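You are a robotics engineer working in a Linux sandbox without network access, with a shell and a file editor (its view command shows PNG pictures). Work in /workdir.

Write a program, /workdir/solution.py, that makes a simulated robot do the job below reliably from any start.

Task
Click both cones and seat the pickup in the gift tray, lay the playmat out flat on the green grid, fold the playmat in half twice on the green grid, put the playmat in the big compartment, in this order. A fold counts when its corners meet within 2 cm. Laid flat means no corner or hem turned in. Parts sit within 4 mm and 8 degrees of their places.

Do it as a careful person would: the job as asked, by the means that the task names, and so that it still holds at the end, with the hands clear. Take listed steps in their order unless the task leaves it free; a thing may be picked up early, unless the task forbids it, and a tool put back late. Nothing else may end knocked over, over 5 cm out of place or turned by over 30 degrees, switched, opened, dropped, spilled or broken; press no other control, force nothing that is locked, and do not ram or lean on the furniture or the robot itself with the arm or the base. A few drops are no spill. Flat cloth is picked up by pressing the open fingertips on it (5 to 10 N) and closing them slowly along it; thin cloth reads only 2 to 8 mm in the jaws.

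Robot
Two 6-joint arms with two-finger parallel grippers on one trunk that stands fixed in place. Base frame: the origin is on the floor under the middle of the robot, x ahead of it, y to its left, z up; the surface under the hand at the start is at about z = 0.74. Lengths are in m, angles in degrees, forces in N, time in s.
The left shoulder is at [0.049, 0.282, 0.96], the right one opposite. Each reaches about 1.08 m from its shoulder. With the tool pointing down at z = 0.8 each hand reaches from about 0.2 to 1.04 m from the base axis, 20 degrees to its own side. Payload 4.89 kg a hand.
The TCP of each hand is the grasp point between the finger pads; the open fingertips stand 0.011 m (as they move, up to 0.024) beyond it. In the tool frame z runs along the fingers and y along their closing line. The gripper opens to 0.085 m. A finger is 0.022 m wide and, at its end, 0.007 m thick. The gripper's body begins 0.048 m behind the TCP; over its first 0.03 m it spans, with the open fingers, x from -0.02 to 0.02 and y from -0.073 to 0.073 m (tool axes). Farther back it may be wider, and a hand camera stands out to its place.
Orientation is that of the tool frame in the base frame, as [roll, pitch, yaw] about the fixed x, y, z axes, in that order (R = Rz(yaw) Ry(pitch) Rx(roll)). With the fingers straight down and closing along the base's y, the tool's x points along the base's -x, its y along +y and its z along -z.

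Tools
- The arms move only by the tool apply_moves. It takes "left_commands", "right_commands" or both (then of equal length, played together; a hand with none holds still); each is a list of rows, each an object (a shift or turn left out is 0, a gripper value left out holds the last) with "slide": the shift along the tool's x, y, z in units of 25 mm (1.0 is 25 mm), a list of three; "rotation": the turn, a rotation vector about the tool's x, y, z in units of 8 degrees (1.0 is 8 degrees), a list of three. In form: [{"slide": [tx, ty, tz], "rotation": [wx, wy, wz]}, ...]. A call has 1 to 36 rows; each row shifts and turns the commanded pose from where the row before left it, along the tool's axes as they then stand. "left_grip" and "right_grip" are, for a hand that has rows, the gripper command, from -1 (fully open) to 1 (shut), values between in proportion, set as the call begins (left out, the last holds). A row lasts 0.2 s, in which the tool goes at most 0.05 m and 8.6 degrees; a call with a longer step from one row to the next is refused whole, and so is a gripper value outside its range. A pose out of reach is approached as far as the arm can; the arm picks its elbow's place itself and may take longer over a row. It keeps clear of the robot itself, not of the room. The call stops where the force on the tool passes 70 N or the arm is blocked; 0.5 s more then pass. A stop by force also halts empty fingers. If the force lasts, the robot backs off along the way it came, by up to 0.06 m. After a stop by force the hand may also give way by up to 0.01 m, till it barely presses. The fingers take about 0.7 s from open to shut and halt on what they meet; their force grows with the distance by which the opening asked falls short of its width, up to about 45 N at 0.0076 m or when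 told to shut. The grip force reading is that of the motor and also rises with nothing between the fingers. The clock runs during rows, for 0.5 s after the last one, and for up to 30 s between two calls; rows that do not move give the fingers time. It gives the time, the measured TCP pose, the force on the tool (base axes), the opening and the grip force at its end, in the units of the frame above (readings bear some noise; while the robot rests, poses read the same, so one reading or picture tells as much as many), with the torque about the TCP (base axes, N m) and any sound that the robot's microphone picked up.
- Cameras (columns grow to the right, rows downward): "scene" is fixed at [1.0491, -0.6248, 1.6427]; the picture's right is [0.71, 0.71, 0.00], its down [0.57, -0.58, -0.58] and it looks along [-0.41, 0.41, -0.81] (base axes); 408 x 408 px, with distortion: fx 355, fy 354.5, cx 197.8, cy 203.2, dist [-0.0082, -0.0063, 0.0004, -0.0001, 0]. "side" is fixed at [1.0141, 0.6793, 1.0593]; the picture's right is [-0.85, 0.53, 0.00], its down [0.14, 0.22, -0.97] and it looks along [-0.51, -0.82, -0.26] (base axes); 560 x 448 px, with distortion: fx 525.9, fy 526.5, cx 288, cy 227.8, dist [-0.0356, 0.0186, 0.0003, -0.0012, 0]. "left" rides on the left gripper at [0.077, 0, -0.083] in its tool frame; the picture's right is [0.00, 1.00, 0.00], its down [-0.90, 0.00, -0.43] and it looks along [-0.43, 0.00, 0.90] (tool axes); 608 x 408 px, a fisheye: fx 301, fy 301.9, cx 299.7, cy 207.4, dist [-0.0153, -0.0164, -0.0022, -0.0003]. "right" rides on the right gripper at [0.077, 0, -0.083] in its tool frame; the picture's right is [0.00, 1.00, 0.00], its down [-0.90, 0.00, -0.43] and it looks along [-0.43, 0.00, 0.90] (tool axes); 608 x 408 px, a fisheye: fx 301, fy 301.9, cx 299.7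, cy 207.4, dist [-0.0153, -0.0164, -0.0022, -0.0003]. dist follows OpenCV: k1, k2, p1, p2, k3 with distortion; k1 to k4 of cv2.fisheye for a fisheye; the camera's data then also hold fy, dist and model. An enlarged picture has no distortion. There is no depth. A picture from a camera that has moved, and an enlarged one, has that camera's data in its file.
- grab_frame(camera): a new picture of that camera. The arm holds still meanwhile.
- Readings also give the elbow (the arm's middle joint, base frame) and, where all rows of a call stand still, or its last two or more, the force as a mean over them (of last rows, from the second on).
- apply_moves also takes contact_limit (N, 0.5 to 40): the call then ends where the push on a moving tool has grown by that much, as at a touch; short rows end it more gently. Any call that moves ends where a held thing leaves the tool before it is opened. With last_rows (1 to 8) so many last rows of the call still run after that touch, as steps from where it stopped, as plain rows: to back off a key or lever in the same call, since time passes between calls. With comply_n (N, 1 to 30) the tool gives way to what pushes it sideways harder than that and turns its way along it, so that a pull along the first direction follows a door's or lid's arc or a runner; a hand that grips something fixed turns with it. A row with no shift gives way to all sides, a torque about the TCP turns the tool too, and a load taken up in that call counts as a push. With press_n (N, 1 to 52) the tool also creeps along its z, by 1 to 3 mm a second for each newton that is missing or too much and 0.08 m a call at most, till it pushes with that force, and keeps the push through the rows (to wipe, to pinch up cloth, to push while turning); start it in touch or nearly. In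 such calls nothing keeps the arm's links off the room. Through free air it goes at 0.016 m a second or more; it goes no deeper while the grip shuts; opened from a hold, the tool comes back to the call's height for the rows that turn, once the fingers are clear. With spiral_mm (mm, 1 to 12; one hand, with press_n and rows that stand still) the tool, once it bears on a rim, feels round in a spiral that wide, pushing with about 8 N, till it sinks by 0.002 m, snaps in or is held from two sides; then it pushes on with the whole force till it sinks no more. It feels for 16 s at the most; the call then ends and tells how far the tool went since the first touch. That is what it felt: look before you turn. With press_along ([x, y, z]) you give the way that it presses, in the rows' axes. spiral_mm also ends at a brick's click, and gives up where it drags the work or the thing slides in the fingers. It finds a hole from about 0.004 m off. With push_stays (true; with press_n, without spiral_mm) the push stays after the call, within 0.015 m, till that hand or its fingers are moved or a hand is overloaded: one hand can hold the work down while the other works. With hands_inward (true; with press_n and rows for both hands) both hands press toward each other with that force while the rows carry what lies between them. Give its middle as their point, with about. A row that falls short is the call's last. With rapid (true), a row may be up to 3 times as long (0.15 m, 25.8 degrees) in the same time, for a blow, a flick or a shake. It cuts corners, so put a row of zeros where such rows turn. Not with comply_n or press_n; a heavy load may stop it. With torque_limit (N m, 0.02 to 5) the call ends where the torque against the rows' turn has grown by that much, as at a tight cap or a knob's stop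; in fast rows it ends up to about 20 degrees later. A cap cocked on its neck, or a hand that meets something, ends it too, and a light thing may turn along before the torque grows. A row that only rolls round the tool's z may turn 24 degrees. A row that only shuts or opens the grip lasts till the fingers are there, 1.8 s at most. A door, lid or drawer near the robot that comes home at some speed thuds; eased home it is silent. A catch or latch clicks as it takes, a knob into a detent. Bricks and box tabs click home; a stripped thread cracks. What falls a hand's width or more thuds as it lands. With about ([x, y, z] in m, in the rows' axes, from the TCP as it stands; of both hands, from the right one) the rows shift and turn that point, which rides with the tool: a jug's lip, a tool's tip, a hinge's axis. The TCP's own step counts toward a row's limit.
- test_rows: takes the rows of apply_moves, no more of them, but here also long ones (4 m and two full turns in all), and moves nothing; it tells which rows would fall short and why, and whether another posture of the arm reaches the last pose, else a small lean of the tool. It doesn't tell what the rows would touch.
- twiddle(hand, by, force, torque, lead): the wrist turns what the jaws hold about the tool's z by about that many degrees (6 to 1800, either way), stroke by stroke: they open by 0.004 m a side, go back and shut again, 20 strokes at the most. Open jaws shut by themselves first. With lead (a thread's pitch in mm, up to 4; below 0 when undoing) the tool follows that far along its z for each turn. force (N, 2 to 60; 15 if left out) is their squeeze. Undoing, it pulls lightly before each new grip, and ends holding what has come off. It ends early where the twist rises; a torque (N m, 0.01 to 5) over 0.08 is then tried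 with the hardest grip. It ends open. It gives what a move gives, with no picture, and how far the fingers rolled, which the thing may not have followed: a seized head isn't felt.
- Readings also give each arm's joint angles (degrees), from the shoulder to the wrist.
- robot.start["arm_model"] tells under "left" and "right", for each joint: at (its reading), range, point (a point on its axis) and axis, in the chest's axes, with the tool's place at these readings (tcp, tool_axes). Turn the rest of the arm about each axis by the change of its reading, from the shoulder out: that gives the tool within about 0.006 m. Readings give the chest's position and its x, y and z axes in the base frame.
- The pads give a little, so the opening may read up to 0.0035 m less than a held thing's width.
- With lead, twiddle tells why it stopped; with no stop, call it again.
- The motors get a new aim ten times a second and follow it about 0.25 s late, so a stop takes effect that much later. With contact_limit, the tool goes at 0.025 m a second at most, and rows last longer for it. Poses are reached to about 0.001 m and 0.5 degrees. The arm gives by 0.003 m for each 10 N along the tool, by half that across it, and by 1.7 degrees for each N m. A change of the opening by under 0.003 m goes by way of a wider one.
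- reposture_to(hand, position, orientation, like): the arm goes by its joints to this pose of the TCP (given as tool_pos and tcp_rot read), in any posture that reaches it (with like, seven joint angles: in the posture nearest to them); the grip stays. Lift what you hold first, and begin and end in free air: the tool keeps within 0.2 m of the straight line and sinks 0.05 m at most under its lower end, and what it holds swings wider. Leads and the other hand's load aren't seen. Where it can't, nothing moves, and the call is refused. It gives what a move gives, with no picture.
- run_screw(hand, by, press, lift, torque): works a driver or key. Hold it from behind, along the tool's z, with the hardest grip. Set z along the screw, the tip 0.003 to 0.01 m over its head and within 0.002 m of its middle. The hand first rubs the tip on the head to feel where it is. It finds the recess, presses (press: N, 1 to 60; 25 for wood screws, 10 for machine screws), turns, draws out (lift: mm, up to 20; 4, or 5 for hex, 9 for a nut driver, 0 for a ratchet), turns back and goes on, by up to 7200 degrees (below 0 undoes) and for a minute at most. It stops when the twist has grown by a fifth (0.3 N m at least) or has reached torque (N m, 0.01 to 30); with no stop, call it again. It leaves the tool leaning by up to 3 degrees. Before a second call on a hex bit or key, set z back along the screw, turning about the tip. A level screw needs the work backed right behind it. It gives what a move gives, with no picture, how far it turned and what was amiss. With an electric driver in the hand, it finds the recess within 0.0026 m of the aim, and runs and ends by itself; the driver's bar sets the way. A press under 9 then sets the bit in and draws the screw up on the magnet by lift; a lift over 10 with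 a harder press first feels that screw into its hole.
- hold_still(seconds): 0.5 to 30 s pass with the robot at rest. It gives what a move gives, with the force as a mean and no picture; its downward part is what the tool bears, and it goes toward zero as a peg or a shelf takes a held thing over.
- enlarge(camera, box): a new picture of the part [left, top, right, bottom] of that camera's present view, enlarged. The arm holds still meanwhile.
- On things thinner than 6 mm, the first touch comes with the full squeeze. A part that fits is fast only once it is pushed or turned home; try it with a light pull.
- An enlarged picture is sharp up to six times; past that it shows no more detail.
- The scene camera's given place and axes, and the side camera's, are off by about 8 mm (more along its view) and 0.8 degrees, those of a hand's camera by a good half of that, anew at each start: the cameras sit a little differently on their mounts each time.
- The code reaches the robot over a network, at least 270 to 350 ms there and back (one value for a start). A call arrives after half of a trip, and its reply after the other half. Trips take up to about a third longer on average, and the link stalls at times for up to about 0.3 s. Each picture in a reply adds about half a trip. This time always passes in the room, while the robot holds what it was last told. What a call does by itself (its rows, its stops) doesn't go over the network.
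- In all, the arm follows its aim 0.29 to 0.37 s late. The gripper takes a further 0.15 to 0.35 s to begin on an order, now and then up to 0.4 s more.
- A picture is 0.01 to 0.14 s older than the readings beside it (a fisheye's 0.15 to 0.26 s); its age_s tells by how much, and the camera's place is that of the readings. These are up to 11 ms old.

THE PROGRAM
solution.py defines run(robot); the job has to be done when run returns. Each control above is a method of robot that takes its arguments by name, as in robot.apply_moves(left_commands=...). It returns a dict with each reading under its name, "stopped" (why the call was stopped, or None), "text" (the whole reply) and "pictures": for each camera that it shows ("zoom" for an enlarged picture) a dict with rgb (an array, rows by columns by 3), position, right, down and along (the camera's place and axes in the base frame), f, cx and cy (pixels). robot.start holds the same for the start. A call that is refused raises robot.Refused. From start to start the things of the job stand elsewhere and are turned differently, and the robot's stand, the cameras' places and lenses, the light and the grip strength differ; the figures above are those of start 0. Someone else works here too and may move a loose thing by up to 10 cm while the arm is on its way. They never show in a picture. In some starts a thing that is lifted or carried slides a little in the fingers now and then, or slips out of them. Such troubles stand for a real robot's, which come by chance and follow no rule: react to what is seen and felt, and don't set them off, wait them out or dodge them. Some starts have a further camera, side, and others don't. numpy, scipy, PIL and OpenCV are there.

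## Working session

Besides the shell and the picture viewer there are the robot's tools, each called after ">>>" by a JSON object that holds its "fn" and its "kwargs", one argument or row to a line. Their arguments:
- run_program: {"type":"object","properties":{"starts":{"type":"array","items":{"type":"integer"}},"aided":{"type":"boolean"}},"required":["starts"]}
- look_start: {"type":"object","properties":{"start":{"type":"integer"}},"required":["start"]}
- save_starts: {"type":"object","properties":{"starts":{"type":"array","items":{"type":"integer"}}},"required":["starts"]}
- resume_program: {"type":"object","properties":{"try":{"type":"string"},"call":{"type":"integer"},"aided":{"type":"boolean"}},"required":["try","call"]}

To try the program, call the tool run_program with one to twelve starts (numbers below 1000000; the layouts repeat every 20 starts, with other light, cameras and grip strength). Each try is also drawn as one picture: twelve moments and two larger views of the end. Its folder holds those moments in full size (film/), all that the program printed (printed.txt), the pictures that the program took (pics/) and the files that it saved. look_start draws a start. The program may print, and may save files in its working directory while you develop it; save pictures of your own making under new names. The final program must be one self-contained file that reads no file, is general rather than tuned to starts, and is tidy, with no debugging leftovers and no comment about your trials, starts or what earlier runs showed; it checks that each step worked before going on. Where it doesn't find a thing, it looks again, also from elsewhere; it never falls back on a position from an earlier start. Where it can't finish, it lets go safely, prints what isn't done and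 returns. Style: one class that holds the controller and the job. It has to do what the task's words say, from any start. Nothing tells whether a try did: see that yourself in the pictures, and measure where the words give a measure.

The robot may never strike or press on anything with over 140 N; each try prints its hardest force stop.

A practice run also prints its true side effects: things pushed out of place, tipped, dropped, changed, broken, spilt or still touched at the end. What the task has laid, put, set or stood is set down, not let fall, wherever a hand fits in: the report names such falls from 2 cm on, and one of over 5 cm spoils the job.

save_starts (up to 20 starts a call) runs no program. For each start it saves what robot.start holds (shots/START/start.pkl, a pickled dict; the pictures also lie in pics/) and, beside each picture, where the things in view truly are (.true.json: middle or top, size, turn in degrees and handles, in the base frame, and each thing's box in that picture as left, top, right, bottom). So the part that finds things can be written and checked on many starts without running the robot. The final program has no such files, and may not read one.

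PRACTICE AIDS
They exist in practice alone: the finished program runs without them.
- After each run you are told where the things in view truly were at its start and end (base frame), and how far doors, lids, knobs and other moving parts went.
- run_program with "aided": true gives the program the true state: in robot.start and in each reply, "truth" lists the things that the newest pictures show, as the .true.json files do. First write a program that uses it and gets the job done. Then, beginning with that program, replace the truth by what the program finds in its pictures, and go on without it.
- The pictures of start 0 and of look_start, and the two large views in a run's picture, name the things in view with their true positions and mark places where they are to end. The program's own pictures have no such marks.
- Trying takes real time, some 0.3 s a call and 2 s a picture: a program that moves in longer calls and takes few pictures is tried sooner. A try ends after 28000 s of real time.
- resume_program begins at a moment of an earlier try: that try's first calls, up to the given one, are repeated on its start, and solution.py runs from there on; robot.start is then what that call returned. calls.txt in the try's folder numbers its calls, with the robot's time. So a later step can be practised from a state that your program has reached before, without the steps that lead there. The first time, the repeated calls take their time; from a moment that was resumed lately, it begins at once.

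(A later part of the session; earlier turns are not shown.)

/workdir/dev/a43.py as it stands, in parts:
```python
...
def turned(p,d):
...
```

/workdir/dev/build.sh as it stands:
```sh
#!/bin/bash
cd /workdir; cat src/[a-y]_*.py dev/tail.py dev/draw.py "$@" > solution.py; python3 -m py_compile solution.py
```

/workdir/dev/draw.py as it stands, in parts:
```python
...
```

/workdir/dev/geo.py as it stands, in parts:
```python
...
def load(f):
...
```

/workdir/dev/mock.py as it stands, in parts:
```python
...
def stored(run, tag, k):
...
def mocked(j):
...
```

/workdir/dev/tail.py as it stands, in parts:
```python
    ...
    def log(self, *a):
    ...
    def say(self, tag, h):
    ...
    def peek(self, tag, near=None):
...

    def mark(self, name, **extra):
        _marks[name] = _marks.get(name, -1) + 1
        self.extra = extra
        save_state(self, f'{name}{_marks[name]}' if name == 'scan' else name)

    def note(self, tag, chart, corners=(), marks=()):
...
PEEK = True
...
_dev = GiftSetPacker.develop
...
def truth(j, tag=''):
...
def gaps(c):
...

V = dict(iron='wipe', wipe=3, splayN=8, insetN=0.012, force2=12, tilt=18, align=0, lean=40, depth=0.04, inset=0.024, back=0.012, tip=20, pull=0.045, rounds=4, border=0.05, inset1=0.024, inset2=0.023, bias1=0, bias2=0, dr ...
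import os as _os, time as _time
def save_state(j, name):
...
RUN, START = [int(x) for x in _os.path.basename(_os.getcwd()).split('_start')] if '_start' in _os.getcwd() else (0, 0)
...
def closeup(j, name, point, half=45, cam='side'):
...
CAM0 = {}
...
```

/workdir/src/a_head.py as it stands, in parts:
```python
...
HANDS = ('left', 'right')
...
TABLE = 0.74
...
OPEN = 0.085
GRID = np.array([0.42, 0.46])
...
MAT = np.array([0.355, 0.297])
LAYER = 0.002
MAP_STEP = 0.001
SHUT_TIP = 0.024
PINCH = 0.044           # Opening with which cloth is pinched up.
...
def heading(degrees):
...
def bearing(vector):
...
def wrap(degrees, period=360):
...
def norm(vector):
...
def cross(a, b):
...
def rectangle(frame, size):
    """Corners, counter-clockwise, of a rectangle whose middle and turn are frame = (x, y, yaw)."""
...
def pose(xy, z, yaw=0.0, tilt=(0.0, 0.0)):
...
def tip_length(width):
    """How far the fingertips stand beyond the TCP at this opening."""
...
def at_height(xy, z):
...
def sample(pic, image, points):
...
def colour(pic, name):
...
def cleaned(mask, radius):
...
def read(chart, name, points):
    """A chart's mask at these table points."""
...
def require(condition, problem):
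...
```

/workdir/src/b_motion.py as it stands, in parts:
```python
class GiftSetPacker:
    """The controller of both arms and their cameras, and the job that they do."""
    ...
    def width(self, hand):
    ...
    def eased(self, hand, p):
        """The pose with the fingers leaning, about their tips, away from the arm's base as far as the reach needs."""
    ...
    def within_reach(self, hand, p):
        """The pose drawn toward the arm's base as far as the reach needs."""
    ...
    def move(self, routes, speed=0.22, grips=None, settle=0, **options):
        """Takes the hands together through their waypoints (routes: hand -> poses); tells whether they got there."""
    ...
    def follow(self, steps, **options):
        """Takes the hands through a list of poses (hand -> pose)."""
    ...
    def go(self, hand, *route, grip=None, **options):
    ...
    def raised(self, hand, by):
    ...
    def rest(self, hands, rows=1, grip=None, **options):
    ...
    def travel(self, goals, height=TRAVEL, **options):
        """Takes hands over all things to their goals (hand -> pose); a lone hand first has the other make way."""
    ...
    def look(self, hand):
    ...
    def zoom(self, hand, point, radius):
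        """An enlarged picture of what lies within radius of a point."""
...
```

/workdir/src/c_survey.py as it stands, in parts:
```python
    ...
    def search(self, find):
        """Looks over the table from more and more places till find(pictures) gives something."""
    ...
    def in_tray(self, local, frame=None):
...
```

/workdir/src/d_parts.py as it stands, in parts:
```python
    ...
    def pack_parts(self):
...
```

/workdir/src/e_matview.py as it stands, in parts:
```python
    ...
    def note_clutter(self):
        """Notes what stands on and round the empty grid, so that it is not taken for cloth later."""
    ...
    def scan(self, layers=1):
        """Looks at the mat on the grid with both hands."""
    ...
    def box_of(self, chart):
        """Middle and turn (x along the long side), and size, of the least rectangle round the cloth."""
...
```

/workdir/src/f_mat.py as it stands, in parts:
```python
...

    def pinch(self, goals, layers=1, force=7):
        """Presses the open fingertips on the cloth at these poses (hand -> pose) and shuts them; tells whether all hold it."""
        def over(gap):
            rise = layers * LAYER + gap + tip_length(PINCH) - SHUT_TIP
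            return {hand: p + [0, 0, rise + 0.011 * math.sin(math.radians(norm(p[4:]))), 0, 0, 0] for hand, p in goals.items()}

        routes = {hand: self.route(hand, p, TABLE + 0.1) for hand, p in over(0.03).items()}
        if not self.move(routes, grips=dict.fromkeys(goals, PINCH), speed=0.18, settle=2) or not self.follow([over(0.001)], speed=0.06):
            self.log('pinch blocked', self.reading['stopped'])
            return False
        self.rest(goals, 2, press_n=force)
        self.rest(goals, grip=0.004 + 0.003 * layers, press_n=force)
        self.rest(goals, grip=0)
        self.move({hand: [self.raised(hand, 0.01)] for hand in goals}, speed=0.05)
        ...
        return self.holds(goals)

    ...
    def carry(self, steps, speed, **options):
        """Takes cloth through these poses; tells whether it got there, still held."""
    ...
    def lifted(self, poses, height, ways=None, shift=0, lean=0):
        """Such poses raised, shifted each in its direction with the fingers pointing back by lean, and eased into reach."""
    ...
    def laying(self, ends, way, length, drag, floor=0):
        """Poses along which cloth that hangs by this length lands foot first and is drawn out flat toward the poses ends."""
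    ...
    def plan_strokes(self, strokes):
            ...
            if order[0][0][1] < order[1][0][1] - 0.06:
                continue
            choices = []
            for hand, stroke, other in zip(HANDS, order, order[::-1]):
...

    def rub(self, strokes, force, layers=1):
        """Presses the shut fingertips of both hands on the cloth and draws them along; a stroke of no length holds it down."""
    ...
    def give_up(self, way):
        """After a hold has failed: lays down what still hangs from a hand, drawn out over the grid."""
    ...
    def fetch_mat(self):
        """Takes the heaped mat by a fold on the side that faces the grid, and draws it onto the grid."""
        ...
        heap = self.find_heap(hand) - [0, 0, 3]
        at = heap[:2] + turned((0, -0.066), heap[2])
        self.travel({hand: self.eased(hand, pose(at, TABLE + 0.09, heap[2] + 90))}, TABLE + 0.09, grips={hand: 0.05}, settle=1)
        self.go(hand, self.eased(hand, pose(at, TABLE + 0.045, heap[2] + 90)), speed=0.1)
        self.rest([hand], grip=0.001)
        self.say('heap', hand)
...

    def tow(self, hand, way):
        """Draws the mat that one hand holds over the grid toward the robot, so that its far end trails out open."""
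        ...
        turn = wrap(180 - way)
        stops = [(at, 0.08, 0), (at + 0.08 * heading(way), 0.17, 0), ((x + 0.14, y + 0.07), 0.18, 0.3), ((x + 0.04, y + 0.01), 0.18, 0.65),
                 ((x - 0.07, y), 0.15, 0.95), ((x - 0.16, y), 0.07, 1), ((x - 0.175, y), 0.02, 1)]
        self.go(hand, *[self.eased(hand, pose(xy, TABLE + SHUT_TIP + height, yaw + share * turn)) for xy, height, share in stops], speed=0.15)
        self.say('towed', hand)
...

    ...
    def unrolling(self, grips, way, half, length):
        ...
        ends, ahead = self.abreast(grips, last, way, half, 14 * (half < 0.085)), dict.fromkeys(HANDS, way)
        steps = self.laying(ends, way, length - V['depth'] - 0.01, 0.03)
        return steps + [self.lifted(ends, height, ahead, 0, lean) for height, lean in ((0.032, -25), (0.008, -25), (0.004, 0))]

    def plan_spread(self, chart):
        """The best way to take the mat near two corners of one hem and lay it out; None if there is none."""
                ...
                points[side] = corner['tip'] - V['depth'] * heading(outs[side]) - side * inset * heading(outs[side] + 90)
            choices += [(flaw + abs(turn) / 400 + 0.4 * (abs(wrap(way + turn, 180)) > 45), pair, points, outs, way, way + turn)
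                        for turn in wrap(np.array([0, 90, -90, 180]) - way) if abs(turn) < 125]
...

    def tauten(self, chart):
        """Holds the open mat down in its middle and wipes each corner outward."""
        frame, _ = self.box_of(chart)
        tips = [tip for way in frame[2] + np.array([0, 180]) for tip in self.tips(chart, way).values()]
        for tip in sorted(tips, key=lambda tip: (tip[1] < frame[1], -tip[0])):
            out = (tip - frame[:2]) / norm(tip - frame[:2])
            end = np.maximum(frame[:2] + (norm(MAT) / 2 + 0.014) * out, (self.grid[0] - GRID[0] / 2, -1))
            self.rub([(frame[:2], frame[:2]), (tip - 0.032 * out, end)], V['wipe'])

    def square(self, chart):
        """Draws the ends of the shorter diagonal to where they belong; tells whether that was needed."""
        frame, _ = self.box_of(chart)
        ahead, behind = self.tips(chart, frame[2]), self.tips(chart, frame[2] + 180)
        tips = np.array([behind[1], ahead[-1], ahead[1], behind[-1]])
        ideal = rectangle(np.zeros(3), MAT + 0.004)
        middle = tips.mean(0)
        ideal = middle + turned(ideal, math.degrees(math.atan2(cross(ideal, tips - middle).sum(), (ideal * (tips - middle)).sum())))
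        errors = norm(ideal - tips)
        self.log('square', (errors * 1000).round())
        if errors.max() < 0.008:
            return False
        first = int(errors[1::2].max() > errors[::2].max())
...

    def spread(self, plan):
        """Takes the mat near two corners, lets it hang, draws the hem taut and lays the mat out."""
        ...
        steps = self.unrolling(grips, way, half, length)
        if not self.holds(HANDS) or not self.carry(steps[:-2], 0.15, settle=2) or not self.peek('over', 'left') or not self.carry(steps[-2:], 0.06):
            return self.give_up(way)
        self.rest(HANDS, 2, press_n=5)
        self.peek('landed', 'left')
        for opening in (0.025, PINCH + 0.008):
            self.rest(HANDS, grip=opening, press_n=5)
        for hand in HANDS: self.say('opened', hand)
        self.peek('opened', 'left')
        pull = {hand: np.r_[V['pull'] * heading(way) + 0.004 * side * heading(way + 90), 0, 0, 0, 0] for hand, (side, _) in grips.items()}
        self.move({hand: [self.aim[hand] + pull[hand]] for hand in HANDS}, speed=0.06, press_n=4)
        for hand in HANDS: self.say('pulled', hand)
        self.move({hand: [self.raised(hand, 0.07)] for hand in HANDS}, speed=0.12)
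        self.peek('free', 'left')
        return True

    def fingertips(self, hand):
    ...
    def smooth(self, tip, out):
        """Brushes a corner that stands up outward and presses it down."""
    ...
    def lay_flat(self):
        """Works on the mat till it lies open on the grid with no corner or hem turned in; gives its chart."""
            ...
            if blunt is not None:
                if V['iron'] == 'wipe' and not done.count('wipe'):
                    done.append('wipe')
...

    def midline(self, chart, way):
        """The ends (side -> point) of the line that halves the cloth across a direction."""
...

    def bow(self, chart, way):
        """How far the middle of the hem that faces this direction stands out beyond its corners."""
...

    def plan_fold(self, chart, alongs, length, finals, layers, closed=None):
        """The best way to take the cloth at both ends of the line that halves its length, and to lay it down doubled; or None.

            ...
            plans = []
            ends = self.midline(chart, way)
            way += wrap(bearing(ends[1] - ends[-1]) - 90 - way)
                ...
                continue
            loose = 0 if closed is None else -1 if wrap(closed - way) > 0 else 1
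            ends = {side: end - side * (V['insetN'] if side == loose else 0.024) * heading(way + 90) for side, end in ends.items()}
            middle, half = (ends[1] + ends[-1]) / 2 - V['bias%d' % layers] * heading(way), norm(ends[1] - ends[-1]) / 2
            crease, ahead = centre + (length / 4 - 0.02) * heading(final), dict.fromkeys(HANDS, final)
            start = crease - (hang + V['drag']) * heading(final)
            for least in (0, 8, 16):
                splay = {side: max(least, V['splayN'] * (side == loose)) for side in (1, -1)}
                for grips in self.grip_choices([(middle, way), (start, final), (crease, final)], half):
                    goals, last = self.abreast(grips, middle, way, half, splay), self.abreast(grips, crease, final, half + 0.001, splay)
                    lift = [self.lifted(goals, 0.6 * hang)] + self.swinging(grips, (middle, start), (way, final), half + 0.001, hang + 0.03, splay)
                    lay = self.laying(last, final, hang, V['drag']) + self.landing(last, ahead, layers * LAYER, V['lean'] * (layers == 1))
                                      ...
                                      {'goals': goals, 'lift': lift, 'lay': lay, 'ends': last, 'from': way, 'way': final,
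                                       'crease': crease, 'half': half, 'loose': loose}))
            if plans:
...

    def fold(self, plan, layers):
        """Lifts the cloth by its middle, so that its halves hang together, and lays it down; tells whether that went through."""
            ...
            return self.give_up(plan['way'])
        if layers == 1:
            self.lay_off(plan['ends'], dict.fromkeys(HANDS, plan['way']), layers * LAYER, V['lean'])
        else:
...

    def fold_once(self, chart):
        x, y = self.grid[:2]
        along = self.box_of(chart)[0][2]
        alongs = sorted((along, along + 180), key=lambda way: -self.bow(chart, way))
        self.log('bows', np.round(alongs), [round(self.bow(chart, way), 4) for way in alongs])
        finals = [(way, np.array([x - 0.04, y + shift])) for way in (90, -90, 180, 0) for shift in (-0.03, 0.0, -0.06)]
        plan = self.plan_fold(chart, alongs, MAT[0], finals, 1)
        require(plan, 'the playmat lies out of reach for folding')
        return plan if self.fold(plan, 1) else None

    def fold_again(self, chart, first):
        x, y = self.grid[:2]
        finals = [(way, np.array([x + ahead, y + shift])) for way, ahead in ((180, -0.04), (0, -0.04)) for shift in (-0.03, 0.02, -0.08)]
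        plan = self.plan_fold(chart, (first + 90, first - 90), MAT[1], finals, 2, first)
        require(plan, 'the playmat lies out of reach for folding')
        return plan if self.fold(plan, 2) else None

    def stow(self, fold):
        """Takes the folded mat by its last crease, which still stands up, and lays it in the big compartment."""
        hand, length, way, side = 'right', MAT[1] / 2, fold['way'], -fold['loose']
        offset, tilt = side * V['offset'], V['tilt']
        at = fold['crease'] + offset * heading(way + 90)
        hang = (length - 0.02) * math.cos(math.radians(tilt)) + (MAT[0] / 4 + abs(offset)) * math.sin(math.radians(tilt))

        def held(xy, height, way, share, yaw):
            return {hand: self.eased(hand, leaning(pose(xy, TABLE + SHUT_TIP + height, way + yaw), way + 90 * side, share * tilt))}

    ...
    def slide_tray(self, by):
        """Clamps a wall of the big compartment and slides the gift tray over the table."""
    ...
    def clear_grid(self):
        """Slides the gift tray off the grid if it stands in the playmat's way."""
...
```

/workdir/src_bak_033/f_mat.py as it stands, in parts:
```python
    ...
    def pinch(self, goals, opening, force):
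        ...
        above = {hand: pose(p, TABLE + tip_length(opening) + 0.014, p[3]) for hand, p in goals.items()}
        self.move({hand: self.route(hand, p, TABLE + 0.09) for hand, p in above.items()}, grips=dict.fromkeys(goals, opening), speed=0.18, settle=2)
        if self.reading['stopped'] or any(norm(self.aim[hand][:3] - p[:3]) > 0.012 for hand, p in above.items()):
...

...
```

```bash
cd /workdir; cp src/f_mat.py dev/f_mat_040.txt; python3 - <<'EOF'
p='src/f_mat.py'; s=open(p).read()
def sub(a,b,new):
    global s
    i=s.index(a); j=s.index(b,i); s=s[:i]+new+s[j:]
def rep(a,b):
    global s
    assert a in s,a
    s=s.replace(a,b)
rep("def pinch(self, goals, layers=1, force=7):","def pinch(self, goals, layers=1, force=7, opening=PINCH):")
rep("gap + tip_length(PINCH) - SHUT_TIP\n","gap + tip_length(opening) - SHUT_TIP\n")
rep("grips=dict.fromkeys(goals, PINCH), speed=0.18","grips=dict.fromkeys(goals, opening), speed=0.18")
sub("        at = heap[:2] + turned((0, -0.066)","        self.rest([hand], grip=0.001)",
"""        at, yaw = heap[:2] + turned((0, -0.066 + 0.005 * V['across']), heap[2]), heap[2] + 90 * (not V['across'])
        self.travel({hand: self.eased(hand, pose(at, TABLE + 0.09, yaw))}, TABLE + 0.09, grips={hand: 0.034 if V['across'] else 0.05}, settle=1)
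        self.go(hand, self.eased(hand, pose(at, TABLE + 0.045, yaw)), speed=0.1)
""")
sub("        stops = [(at, 0.08, 0)","        self.go(hand, *[self.eased(hand, pose(xy, TABLE + SHUT_TIP + height, yaw + share",
"""        h = V['tow']
        stops = [(at, 0.06, 0), (at + 0.08 * heading(way), h, 0), ((x + 0.14, y + 0.07), h, 0.3), ((x + 0.04, y + 0.01), h, 0.65),
                 ((x - 0.07, y), 0.85 * h, 0.95), ((x - 0.16, y), 0.5 * h, 1), ((x - 0.175, y), 0.02, 1)]
""")
rep("""        steps = self.laying(ends, way, length - V['depth'] - 0.01, 0.03)
""","""        hang = length - V['depth'] - 0.01
        steps = self.laying(ends, way, hang, 0.03)
        if abs(wrap(way)) < 10 and V['scrape']:
            edge = self.grid[0] - GRID[0] / 2 - 0.01 - last[0]
            steps[:3] = [self.lifted(ends, height, ahead, edge + run) for height, run in
                         ((hang + 0.04, -0.065), (hang - 0.13, -0.065), (hang - 0.12, 0.03), (hang - 0.1, 0.13), (hang - 0.14, 0.23))]
""")
rep("0.4 * (abs(wrap(way + turn, 180)) > 45)","0.8 * (abs(wrap(way + turn)) > 45)")
rep("not self.carry(steps[:-2], 0.15, settle=2) or not self.peek('over', 'left') or not self.carry(steps[-2:], 0.06):",
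    "not self.carry(steps[:2], 0.15, settle=2) or not self.peek('down') or not self.carry(steps[2:-2], 0.15, settle=2) or not self.carry(steps[-2:], 0.06):")
for t in ("        self.peek('landed', 'left')\n","        self.peek('opened', 'left')\n","        self.peek('free', 'left')\n","        for hand in HANDS: self.say('opened', hand)\n","        for hand in HANDS: self.say('pulled', hand)\n"): rep(t,"")
sub("    def tauten(self, chart):","    def spread(self, plan):",'''    def tauten(self, chart):
        """Draws the ends of a hem, or of a diagonal, apart if they lie too near each other; tells whether that was needed."""
        frame, _ = self.box_of(chart)
        ahead, behind = self.tips(chart, frame[2]), self.tips(chart, frame[2] + 180)
        tips = np.array([behind[1], ahead[-1], ahead[1], behind[-1]])
        ideal = rectangle(np.zeros(3), MAT)
        short, first, second = max((norm(ideal[a] - ideal[b]) - norm(tips[a] - tips[b]) - 0.006 * (b - a == 2), a, b)
                                   for a, b in itertools.combinations(range(4), 2))
        self.log('tauten', round(short, 3), first, second)
        if short < 0.017:
            return False
        middle = tips.mean(0)
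        ideal = middle + turned(ideal * 1.01, math.degrees(math.atan2(cross(ideal, tips - middle).sum(), (ideal * (tips - middle)).sum())))
        strokes = []
        for k, other in ((first, second), (second, first)):
            along, inward = (tips[k] - tips[other]) / norm(tips[k] - tips[other]), (middle - tips[k]) / norm(middle - tips[k])
            at = tips[k] + 0.028 * inward
            strokes.append((at, at + (max((ideal[k] - tips[k]) @ along, 0) + 0.003) * along))
        return self.rub(strokes, 3)

''')
sub("                if V['iron'] == 'wipe' and not","                continue\n            plan = self.plan_spread",
'''                if done.count('tauten') < 2 and self.tauten(chart):
                    done.append('tauten')
                elif blunt and done.count('smooth') < 1:
                    done.append('smooth')
                    for corner in blunt:
                        self.ear_shot(corner[0])
                        self.smooth(*corner)
                        self.ear_shot(corner[0])
                else:
                    return chart
''')
sub("    def midline(self, chart, way):","    def bow(self",'''    def halfway(self, chart, way, side, length, inset):
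        """The point that halves the cloth's length along a direction, at this inset from its edge on one side."""
        middle = chart['points'][chart['cloth']].mean(0)
        u, v = (turned(chart['rim'] - middle, -way) * [1, side]).T
        runs = np.arange(-length / 2 - 0.04, length / 2 + 0.04, MAP_STEP)
        edge = np.array([v[np.abs(u - run) < 0.002].max(initial=0) for run in np.clip(runs, 0.04 - length / 2, length / 2 - 0.04)])
        edge = ndimage.gaussian_filter1d(edge, 8)
        line = middle + turned(np.stack([runs, side * (edge - 0.032)], 1), way)
        inside = np.flatnonzero(read(chart, 'cloth', line))
        arc = np.append(0, np.cumsum(norm(np.diff(line, axis=0))))
        point = line[np.abs(arc - (arc[inside[0]] + arc[inside[-1]]) / 2).argmin()]
        return point + side * (0.032 - inset) * heading(way + 90)

''')
sub("            ends = self.midline(chart, way)","            crease, ahead = centre",'''            loose = 0 if closed is None else -1 if wrap(closed - way) > 0 else 1
            insets = {side: 0.02 if not loose else V['insetN'] if side == loose else V['insetC'] for side in (1, -1)}
            ends = {side: self.halfway(chart, way, side, length, insets[side]) for side in (1, -1)}
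            ends = {side: end + np.clip(self.shifts.get((layers, side, round(way / 90) % 4), 0), -0.008, 0.008) * heading(way) for side, end in ends.items()}
            way += wrap(bearing(ends[1] - ends[-1]) - 90 - way)
            final = way + wrap(final - way)
            if abs(final - way) > 115:
                continue
            middle, half = (ends[1] + ends[-1]) / 2, norm(ends[1] - ends[-1]) / 2
''')
rep("splay = {side: max(least, V['splayN'] * (side == loose)) for side in (1, -1)}","splay = least")
rep("'crease': crease, 'half': half, 'loose': loose}","'crease': crease, 'half': half, 'loose': loose, 'grips': grips, 'length': length}")
sub("    def fold(self, plan, layers):","        if layers == 1:\n            self.lay_off",'''    def overhang(self, plan):
        """For each hand that holds up the cloth's middle: how far the cloth reaches from it, in the plan's direction and against it."""
        reaches = {}
        for hand, (side, _) in plan['grips'].items():
            pic = self.look(hand)
            runs, insets = np.meshgrid(np.arange(0.05, 0.22, MAP_STEP), np.arange(0, 0.02, 0.002) + (0.01 if plan['loose'] else 0))
            lime = colour(pic, 'lime') & ~pic['hidden']
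            reaches[hand] = []
            for sense in (1, -1):
                spots = self.fingertips(hand)[:2] + turned(np.stack([sense * runs, -side * insets], -1), plan['from'])
                cloth = cleaned(sample(pic, lime, at_height(spots, TABLE + LAYER)) > 0.5, 1)
                reaches[hand].append(runs[cloth].max(initial=0))
        self.log('overhang', {hand: (np.array(r) * 1000).round().tolist() for hand, r in reaches.items()}, [self.width(hand) for hand in HANDS])
        return reaches

    def take_middle(self, plan, layers):
        """Pinches the cloth at both ends of its middle line and raises it to a tent; if that is lopsided, lays it back."""
        goals, way = plan['goals'], plan['from']
        if layers == 1:
            held = self.pinch(goals, 1, 8, V['open1'])
        elif V['first'] is None:
            held = self.pinch(goals, 2, V['force2'], V['open2'])
        else:
            closed, loose = sorted(HANDS, key=lambda hand: plan['grips'][hand][0] == plan['loose'])
            self.travel(self.lifted(goals, 0.04), TABLE + 0.1, grips=dict.fromkeys(HANDS, V['open2']))
            held = (self.pinch({closed: goals[closed]}, 2, V['force2'], V['open2']) and self.go(closed, self.raised(closed, V['first']), speed=0.08)
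                    and self.peek('first') and self.pinch({loose: goals[loose]}, 2, V['force2'], V['open2']))
        self.peek('pinched')
        if held and self.carry([self.lifted(goals, 0.04)], 0.08, settle=3):
            self.peek('tent')
            reaches = self.overhang(plan)
            errors = {plan['grips'][hand][0]: ahead - behind for hand, (ahead, behind) in reaches.items()}
            if max(map(abs, errors.values())) < 0.016 and (layers == 1 or min(map(self.width, HANDS)) > 0.0029) or plan['last']:
                return True
            for side, error in errors.items():
                if abs(error) > 0.016:
                    key = layers, side, round(way / 90) % 4
                    self.shifts[key] = self.shifts.get(key, 0) + math.copysign(0.006, error)
        self.follow([self.lifted(goals, 0.004 * layers)], speed=0.08)
        self.rest(HANDS, 2, press_n=4)
        self.rest(HANDS, grip=0.05, press_n=4)
        self.move({hand: [self.raised(hand, 0.06)] for hand in HANDS}, speed=0.12)
        self.peek('back')
        for hand, (side, _) in plan['grips'].items():
            at = goals[hand][:2] - side * 0.02 * heading(way + 90)
            self.rub([(at + sense * (plan['length'] / 2 - 0.062) * heading(way), at + sense * (plan['length'] / 2 - 0.035) * heading(way)) for sense in (1, -1)], 3, layers)
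        return False

    def fold(self, plan, layers):
        """Lifts the cloth by its middle, so that its halves hang together, and lays it down; tells whether that went through."""
        if not (self.carry(plan['lift'], 0.15, settle=3) and self.peek('hang') and self.carry(plan['lay'], 0.1) and self.peek('laid')):
            return self.give_up(plan['way'])
''')
sub("    def fold_once(self, chart):","    def stow(self",'''    def fold_once(self, chart):
        x, y = self.grid[:2]
        self.shifts = {}
        along = self.box_of(chart)[0][2]
        alongs = sorted((along, along + 180), key=lambda way: -self.bow(chart, way))
        finals = [(way, np.array([x - 0.04, y + shift])) for way in (90, -90, 180, 0) for shift in (-0.03, 0.0, -0.06)]
        for attempt in range(2):
            plan = self.plan_fold(chart, alongs, MAT[0], finals, 1)
            require(plan, 'the playmat lies out of reach for folding')
            if self.take_middle(dict(plan, last=attempt == 1), 1):
                return plan if self.fold(plan, 1) else None
            chart = self.scan()
            self.note('again', chart)

    def fold_again(self, chart, first):
        x, y = self.grid[:2]
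        finals = [(way, np.array([x + ahead, y + shift])) for way, ahead in ((180, -0.04), (0, -0.04)) for shift in (-0.03, 0.02, -0.08)]
        for attempt in range(2):
            plan = self.plan_fold(chart, (first + 90, first - 90), MAT[1], finals, 2, first)
            require(plan, 'the playmat lies out of reach for folding')
            if self.take_middle(dict(plan, last=attempt == 1), 2):
                return plan if self.fold(plan, 2) else None
            chart = self.scan(2)
            self.note('again', chart)

''')
open(p,'w').write(s)
p='dev/tail.py'; s=open(p).read()
rep("V = dict(iron='wipe',","V = dict(across=0, tow=0.18, scrape=1, insetC=0.01, open1=0.044, open2=0.044, first=0.015, iron='wipe',")
rep("    def mark(self","""    def ear_shot(self, tip):
        c = closeup(self, 'ear', at_height(tip, TABLE), 20, 'side' if 'side' in CAMS else 'scene') if PEEK else None
        if c is not None: truth(self, 'ear')

    def mark(self""")
open(p,'w').write(s)
EOF
cat > dev/e35.py <<'EOF'
ORDER = [20, 22, 23, 24, 26, 27, 28, 29, 33, 36, 38, 39]

def finish(j):
    if norm(j.home[:2] - j.tray[:2]) > 0.02:
        j.slide_tray(j.home[:2] - j.tray[:2])
    j.travel({'right': j.within_reach('right', pose(j.in_tray((0, 0.02)) - [0.05, 0], TABLE + 0.26))}, settle=1, grips={'right': OPEN})
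    pic = j.zoom('right', at_height(j.in_tray((0, 0.02)), TABLE), 0.19)
    cv2.imwrite('x_99_end.png', (pic['rgb'][..., ::-1] * 255).astype(np.uint8))
    c = truth(j, 'end')
    print('END gaps', gaps(c), 'in tray', turned(c[:, :2] - j.tray[:2], -j.tray[2]).round(3).tolist())

@logged
def run(robot):
    global CAMS, PEEK
    CAMS = list(robot.start['pictures'])
    CAM0.update(robot.start['pictures'])
    n = ORDER.index(START)
    var = dict(rounds=3, pull=0.04, border=0.055, offset=0, tilt=0, force2=10, insetN=0.012, open1=(0.044, 0.034)[n // 6])
    var.update([dict(tow=0.06, across=0), dict(tow=0.1, across=0), dict(tow=0.06, across=1), dict(tow=0.12, across=1)][n % 4])
    var.update([dict(first=0.015, insetC=0.01), dict(first=None, insetC=0.01), dict(first=0.002, insetC=0.005)][n % 3])
    V.update(var)
    print('VARIANT', var)
    j = GiftSetPacker(robot)
    try:
        j.pack_parts()
    except RuntimeError as e:
        print('RIGID FAILED', e)
    save_state(j, 'rigid')
    j.home = j.tray.copy()
    j.clear_grid()
    j.note_clutter()
    j.fetch_mat()
    ch = j.lay_flat()
    truth(j, 'flat')
    plan = j.fold_once(ch)
    if not plan:
        print('FOLD FAILED'); return
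    ch = j.scan(2)
    j.note('fold1', ch); j.mark('fold1', way=plan['way'])
    plan = j.fold_again(ch, plan['way'])
    if not plan:
        print('FOLD 2 FAILED'); return
    ch = j.scan(3)
    j.note('fold2', ch); j.mark('fold2', plan=plan)
    print('STOW', j.stow(plan))
    finish(j)
EOF
cat > dev/t23.py <<'EOF'
exec(open('/workdir/dev/mock.py').read())
GiftSetPacker.say=lambda *a: None
GiftSetPacker.note=GiftSetPacker.mark=lambda *a,**k: None
V.update(offset=0,tilt=0,pull=0.04)
for n,s in enumerate((22,23,26,29,39)):
    print('=====', s); V['first']=(0.015,None)[n%2]
    j,ch=stored(f'040_start{s}','scan',1); mocked(j)
    plan=j.plan_spread(ch); print(j.spread(plan))
    j,ch=stored(f'040_start{s}','scan',-1); mocked(j)
    j.tauten(ch)
    c=np.array(eval(re.search(r'flat TRUE (\[\[.*\]\])',open(f'/workdir/runs/040_start{s}/log.txt').read()).group(1)))[:,:2]
    print('halfway', [(j.halfway(ch,181,side,MAT[0],0.02)*1000).round() for side in (-1,1)], (c[0]+c[1])/2, (c[2]+c[3])/2)
    k=j.pic_no if hasattr(j,'pic_no') else 0
    d=pickle.load(open(f'/workdir/runs/040_start{s}/p{k:03d}.pkl','rb'))
    j.look=lambda hand: _dev(j,d['hand'],d['raw'])
    j.scan=lambda n=1: ch
    p1=j.fold_once(ch)
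    ch2=stored(f'040_start{s}','fold1',0)[1]; j.scan=lambda n=1: ch2
    p2=j.fold_again(ch2,p1['way'])
    print('stow', j.stow(p2))
    j.aim['left']=pose((0.8,0.2),TABLE+0.045,90); mocked(j); j.tow('left',-90)
EOF
dev/build.sh /dev/null; python3 dev/t23.py 2>&1 | sed 's/np.float64//g' | cut -c1-200
```

```text
===== 22
371.7 spread plan 0.25 19 0 (False, -0.011, (133.92813148439217)) {-1: array([ 0.73 , -0.207]), 1: array([0.663, 0.008])}
True
487.6 tauten 0.009 1 3
halfway [array([603., -31.]), array([ 604., -287.])] [607.   -3.5] [ 602.5 -297. ]
487.6 fold plan 180 90 (-0.01, 0, (180.0))
499.9 overhang {'left': [177.0, 175.0], 'right': [180.0, 180.0]} [0.0025, 0.0025]
518.2 fold plan 183 180 (-0.01, 0, (180.0))
541.7 overhang {'left': [139.0, 214.0], 'right': [149.0, 206.0]} [0.0025, 0.0025]
547.1 rub [[[0.477, -0.078], [0.45, -0.08]], [[0.65, -0.068], [0.677, -0.067]]] {'left': array([-87.,  -1.,  10.]), 'right': array([ 93.,   1., -10.])}
555.8 rub [[[0.484, -0.197], [0.457, -0.199]], [[0.657, -0.187], [0.684, -0.186]]] {'left': array([-87.,   0.,   0.]), 'right': array([93.,  0.,  0.])}
564.1 fold plan 183 180 (-0.01, 0, (180.0))
586.0 overhang {'left': [145.0, 208.0], 'right': [155.0, 200.0]} [0.0025, 0.0025]
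stow True
===== 23
183.5 spread plan 0.05 21 0 (False, -0.011, (137.22723862621194)) {-1: array([ 0.841, -0.103]), 1: array([0.75 , 0.124])}
True
295.1 tauten 0.005 0 3
halfway [array([698.,  76.]), array([ 715., -172.])] [695.5 107.5] [ 716. -187.]
295.1 fold plan 184 90 (-0.01, 0, (187.90386372196474))
307.6 overhang {'left': [174.0, 173.0], 'right': [176.0, 178.0]} [0.0025, 0.0025]
325.7 fold plan 183 180 (-0.01, 0, (180.0))
338.2 overhang {'left': [137.0, 210.0], 'right': [139.0, 211.0]} [0.0025, 0.0025]
343.6 rub [[[0.577, 0.019], [0.55, 0.018]], [[0.75, 0.028], [0.777, 0.029]]] {'left': array([-87.,  -1.,  10.]), 'right': array([ 93.,   1., -10.])}
352.1 rub [[[0.583, -0.098], [0.556, -0.1]], [[0.756, -0.09], [0.783, -0.088]]] {'left': array([-87.,  -1.,  10.]), 'right': array([ 93.,   1., -10.])}
360.6 fold plan 183 180 (-0.01, 0, (180.0))
371.7 overhang {'left': [143.0, 204.0], 'right': [145.0, 205.0]} [0.0025, 0.0025]
stow True
===== 26
188.3 spread plan 0.06 23 0 (False, -0.011, (135.10713288622722)) {-1: array([ 0.8  , -0.146]), 1: array([0.704, 0.078])}
True
307.9 tauten 0.01 0 3
halfway [array([670.,  37.]), array([ 673., -219.])] [673.  63.] [ 675. -231.]
307.9 fold plan 181 90 (-0.01, 0, (180.0))
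320.2 overhang {'left': [177.0, 174.0], 'right': [176.0, 180.0]} [0.0025, 0.0025]
338.5 fold plan 184 180 (-0.01, 0, (180.0))
362.0 overhang {'left': [116.0, 219.0], 'right': [125.0, 149.0]} [0.0025, 0.0025]
367.4 rub [[[0.523, -0.025], [0.496, -0.027]], [[0.696, -0.014], [0.723, -0.012]]] {'left': array([-86.,  -1.,  10.]), 'right': array([ 94.,   1., -10.])}
376.1 rub [[[0.531, -0.141], [0.504, -0.143]], [[0.703, -0.13], [0.73, -0.128]]] {'left': array([-86.,  -1.,  10.]), 'right': array([ 94.,   1., -10.])}
384.6 fold plan 184 180 (-0.01, 0, (180.0))
406.5 overhang {'left': [122.0, 219.0], 'right': [131.0, 143.0]} [0.0025, 0.0025]
stow True
===== 29
209.4 spread plan 0.23 13 0 (False, -0.011, (152.77018085971483)) {-1: array([ 0.651, -0.122]), 1: array([0.604, 0.068])}
True
421.7 tauten 0.012 1 3
halfway [array([534.,  53.]), array([ 544., -201.])] [534.5  78.5] [ 546.5 -214.5]
421.7 fold plan 183 90 (-0.01, 0, (180.0))
434.2 overhang {'left': [177.0, 177.0], 'right': [176.0, 177.0]} [0.0025, 0.0025]
452.3 fold plan 183 180 (-0.01, 0, (180.0))
464.8 overhang {'left': [154.0, 196.0], 'right': [154.0, 195.0]} [0.0025, 0.0025]
470.2 rub [[[0.425, -0.025], [0.398, -0.026]], [[0.598, -0.017], [0.625, -0.016]]] {'left': array([-87.,  -0.,  10.]), 'right': array([ 93.,   0., -10.])}
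478.9 rub [[[0.43, -0.14], [0.403, -0.141]], [[0.603, -0.132], [0.63, -0.131]]] {'left': array([-87.,  -0.,  10.]), 'right': array([ 93.,   0., -10.])}
487.2 fold plan 183 180 (-0.01, 0, (180.0))
498.3 overhang {'left': [160.0, 190.0], 'right': [160.0, 189.0]} [0.0025, 0.0025]
stow True
===== 39
224.5 spread plan 0.23 22 0 (False, -0.011, (136.56801091399214)) {-1: array([ 0.834, -0.196]), 1: array([0.745, 0.016])}
True
318.0 tauten 0.008 2 3
halfway [array([690.,   1.]), array([ 691., -251.])] [694.  28.] [ 694.  -263.5]
318.0 fold plan 180 90 (-0.01, 0, (180.0))
330.3 overhang {'left': [176.0, 176.0], 'right': [177.0, 179.0]} [0.0025, 0.0025]
348.8 fold plan 184 180 (-0.01, 0, (180.0))
372.3 overhang {'left': [156.0, 199.0], 'right': [162.0, 190.0]} [0.0025, 0.0025]
377.7 rub [[[0.58, -0.068], [0.553, -0.07]], [[0.753, -0.055], [0.78, -0.053]]] {'left': array([-86.,  -1.,  10.]), 'right': array([ 94.,   1., -10.])}
386.4 rub [[[0.589, -0.188], [0.562, -0.19]], [[0.762, -0.175], [0.789, -0.173]]] {'left': array([-86.,  -7.,   2.]), 'right': array([ 94.,   1., -10.])}
394.7 fold plan 184 180 (-0.01, 0, (180.0))
416.6 overhang {'left': [162.0, 193.0], 'right': [168.0, 184.0]} [0.0025, 0.0025]
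stow True
```

```bash
cd /workdir && ls && wc -l src/*.py && cat dev/build.sh && cat dev/e35.py
```

```text
__pycache__
dev
pics
runs
shots
solution.py
src
src_bak_033
start0
view
   323 src/a_head.py
   242 src/b_motion.py
   214 src/c_survey.py
   387 src/d_parts.py
    96 src/e_matview.py
   558 src/f_mat.py
  1820 total
#!/bin/bash
cd /workdir; cat src/[a-y]_*.py dev/tail.py dev/draw.py "$@" > solution.py; python3 -m py_compile solution.py
ORDER = [20, 22, 23, 24, 26, 27, 28, 29, 33, 36, 38, 39]

def finish(j):
    if norm(j.home[:2] - j.tray[:2]) > 0.02:
        j.slide_tray(j.home[:2] - j.tray[:2])
    j.travel({'right': j.within_reach('right', pose(j.in_tray((0, 0.02)) - [0.05, 0], TABLE + 0.26))}, settle=1, grips={'right': OPEN})
    pic = j.zoom('right', at_height(j.in_tray((0, 0.02)), TABLE), 0.19)
    cv2.imwrite('x_99_end.png', (pic['rgb'][..., ::-1] * 255).astype(np.uint8))
    c = truth(j, 'end')
    print('END gaps', gaps(c), 'in tray', turned(c[:, :2] - j.tray[:2], -j.tray[2]).round(3).tolist())

@logged
def run(robot):
    global CAMS, PEEK
    CAMS = list(robot.start['pictures'])
    CAM0.update(robot.start['pictures'])
    n = ORDER.index(START)
    var = dict(rounds=3, pull=0.04, border=0.055, offset=0, tilt=0, force2=10, insetN=0.012, open1=(0.044, 0.034)[n // 6])
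    var.update([dict(tow=0.06, across=0), dict(tow=0.1, across=0), dict(tow=0.06, across=1), dict(tow=0.12, across=1)][n % 4])
    var.update([dict(first=0.015, insetC=0.01), dict(first=None, insetC=0.01), dict(first=0.002, insetC=0.005)][n % 3])
    V.update(var)
    print('VARIANT', var)
    j = GiftSetPacker(robot)
    try:
        j.pack_parts()
    except RuntimeError as e:
        print('RIGID FAILED', e)
    save_state(j, 'rigid')
    j.home = j.tray.copy()
    j.clear_grid()
    j.note_clutter()
    j.fetch_mat()
    ch = j.lay_flat()
    truth(j, 'flat')
    plan = j.fold_once(ch)
    if not plan:
        print('FOLD FAILED'); return
    ch = j.scan(2)
    j.note('fold1', ch); j.mark('fold1', way=plan['way'])
    plan = j.fold_again(ch, plan['way'])
    if not plan:
        print('FOLD 2 FAILED'); return
    ch = j.scan(3)
    j.note('fold2', ch); j.mark('fold2', plan=plan)
    print('STOW', j.stow(plan))
    finish(j)
```

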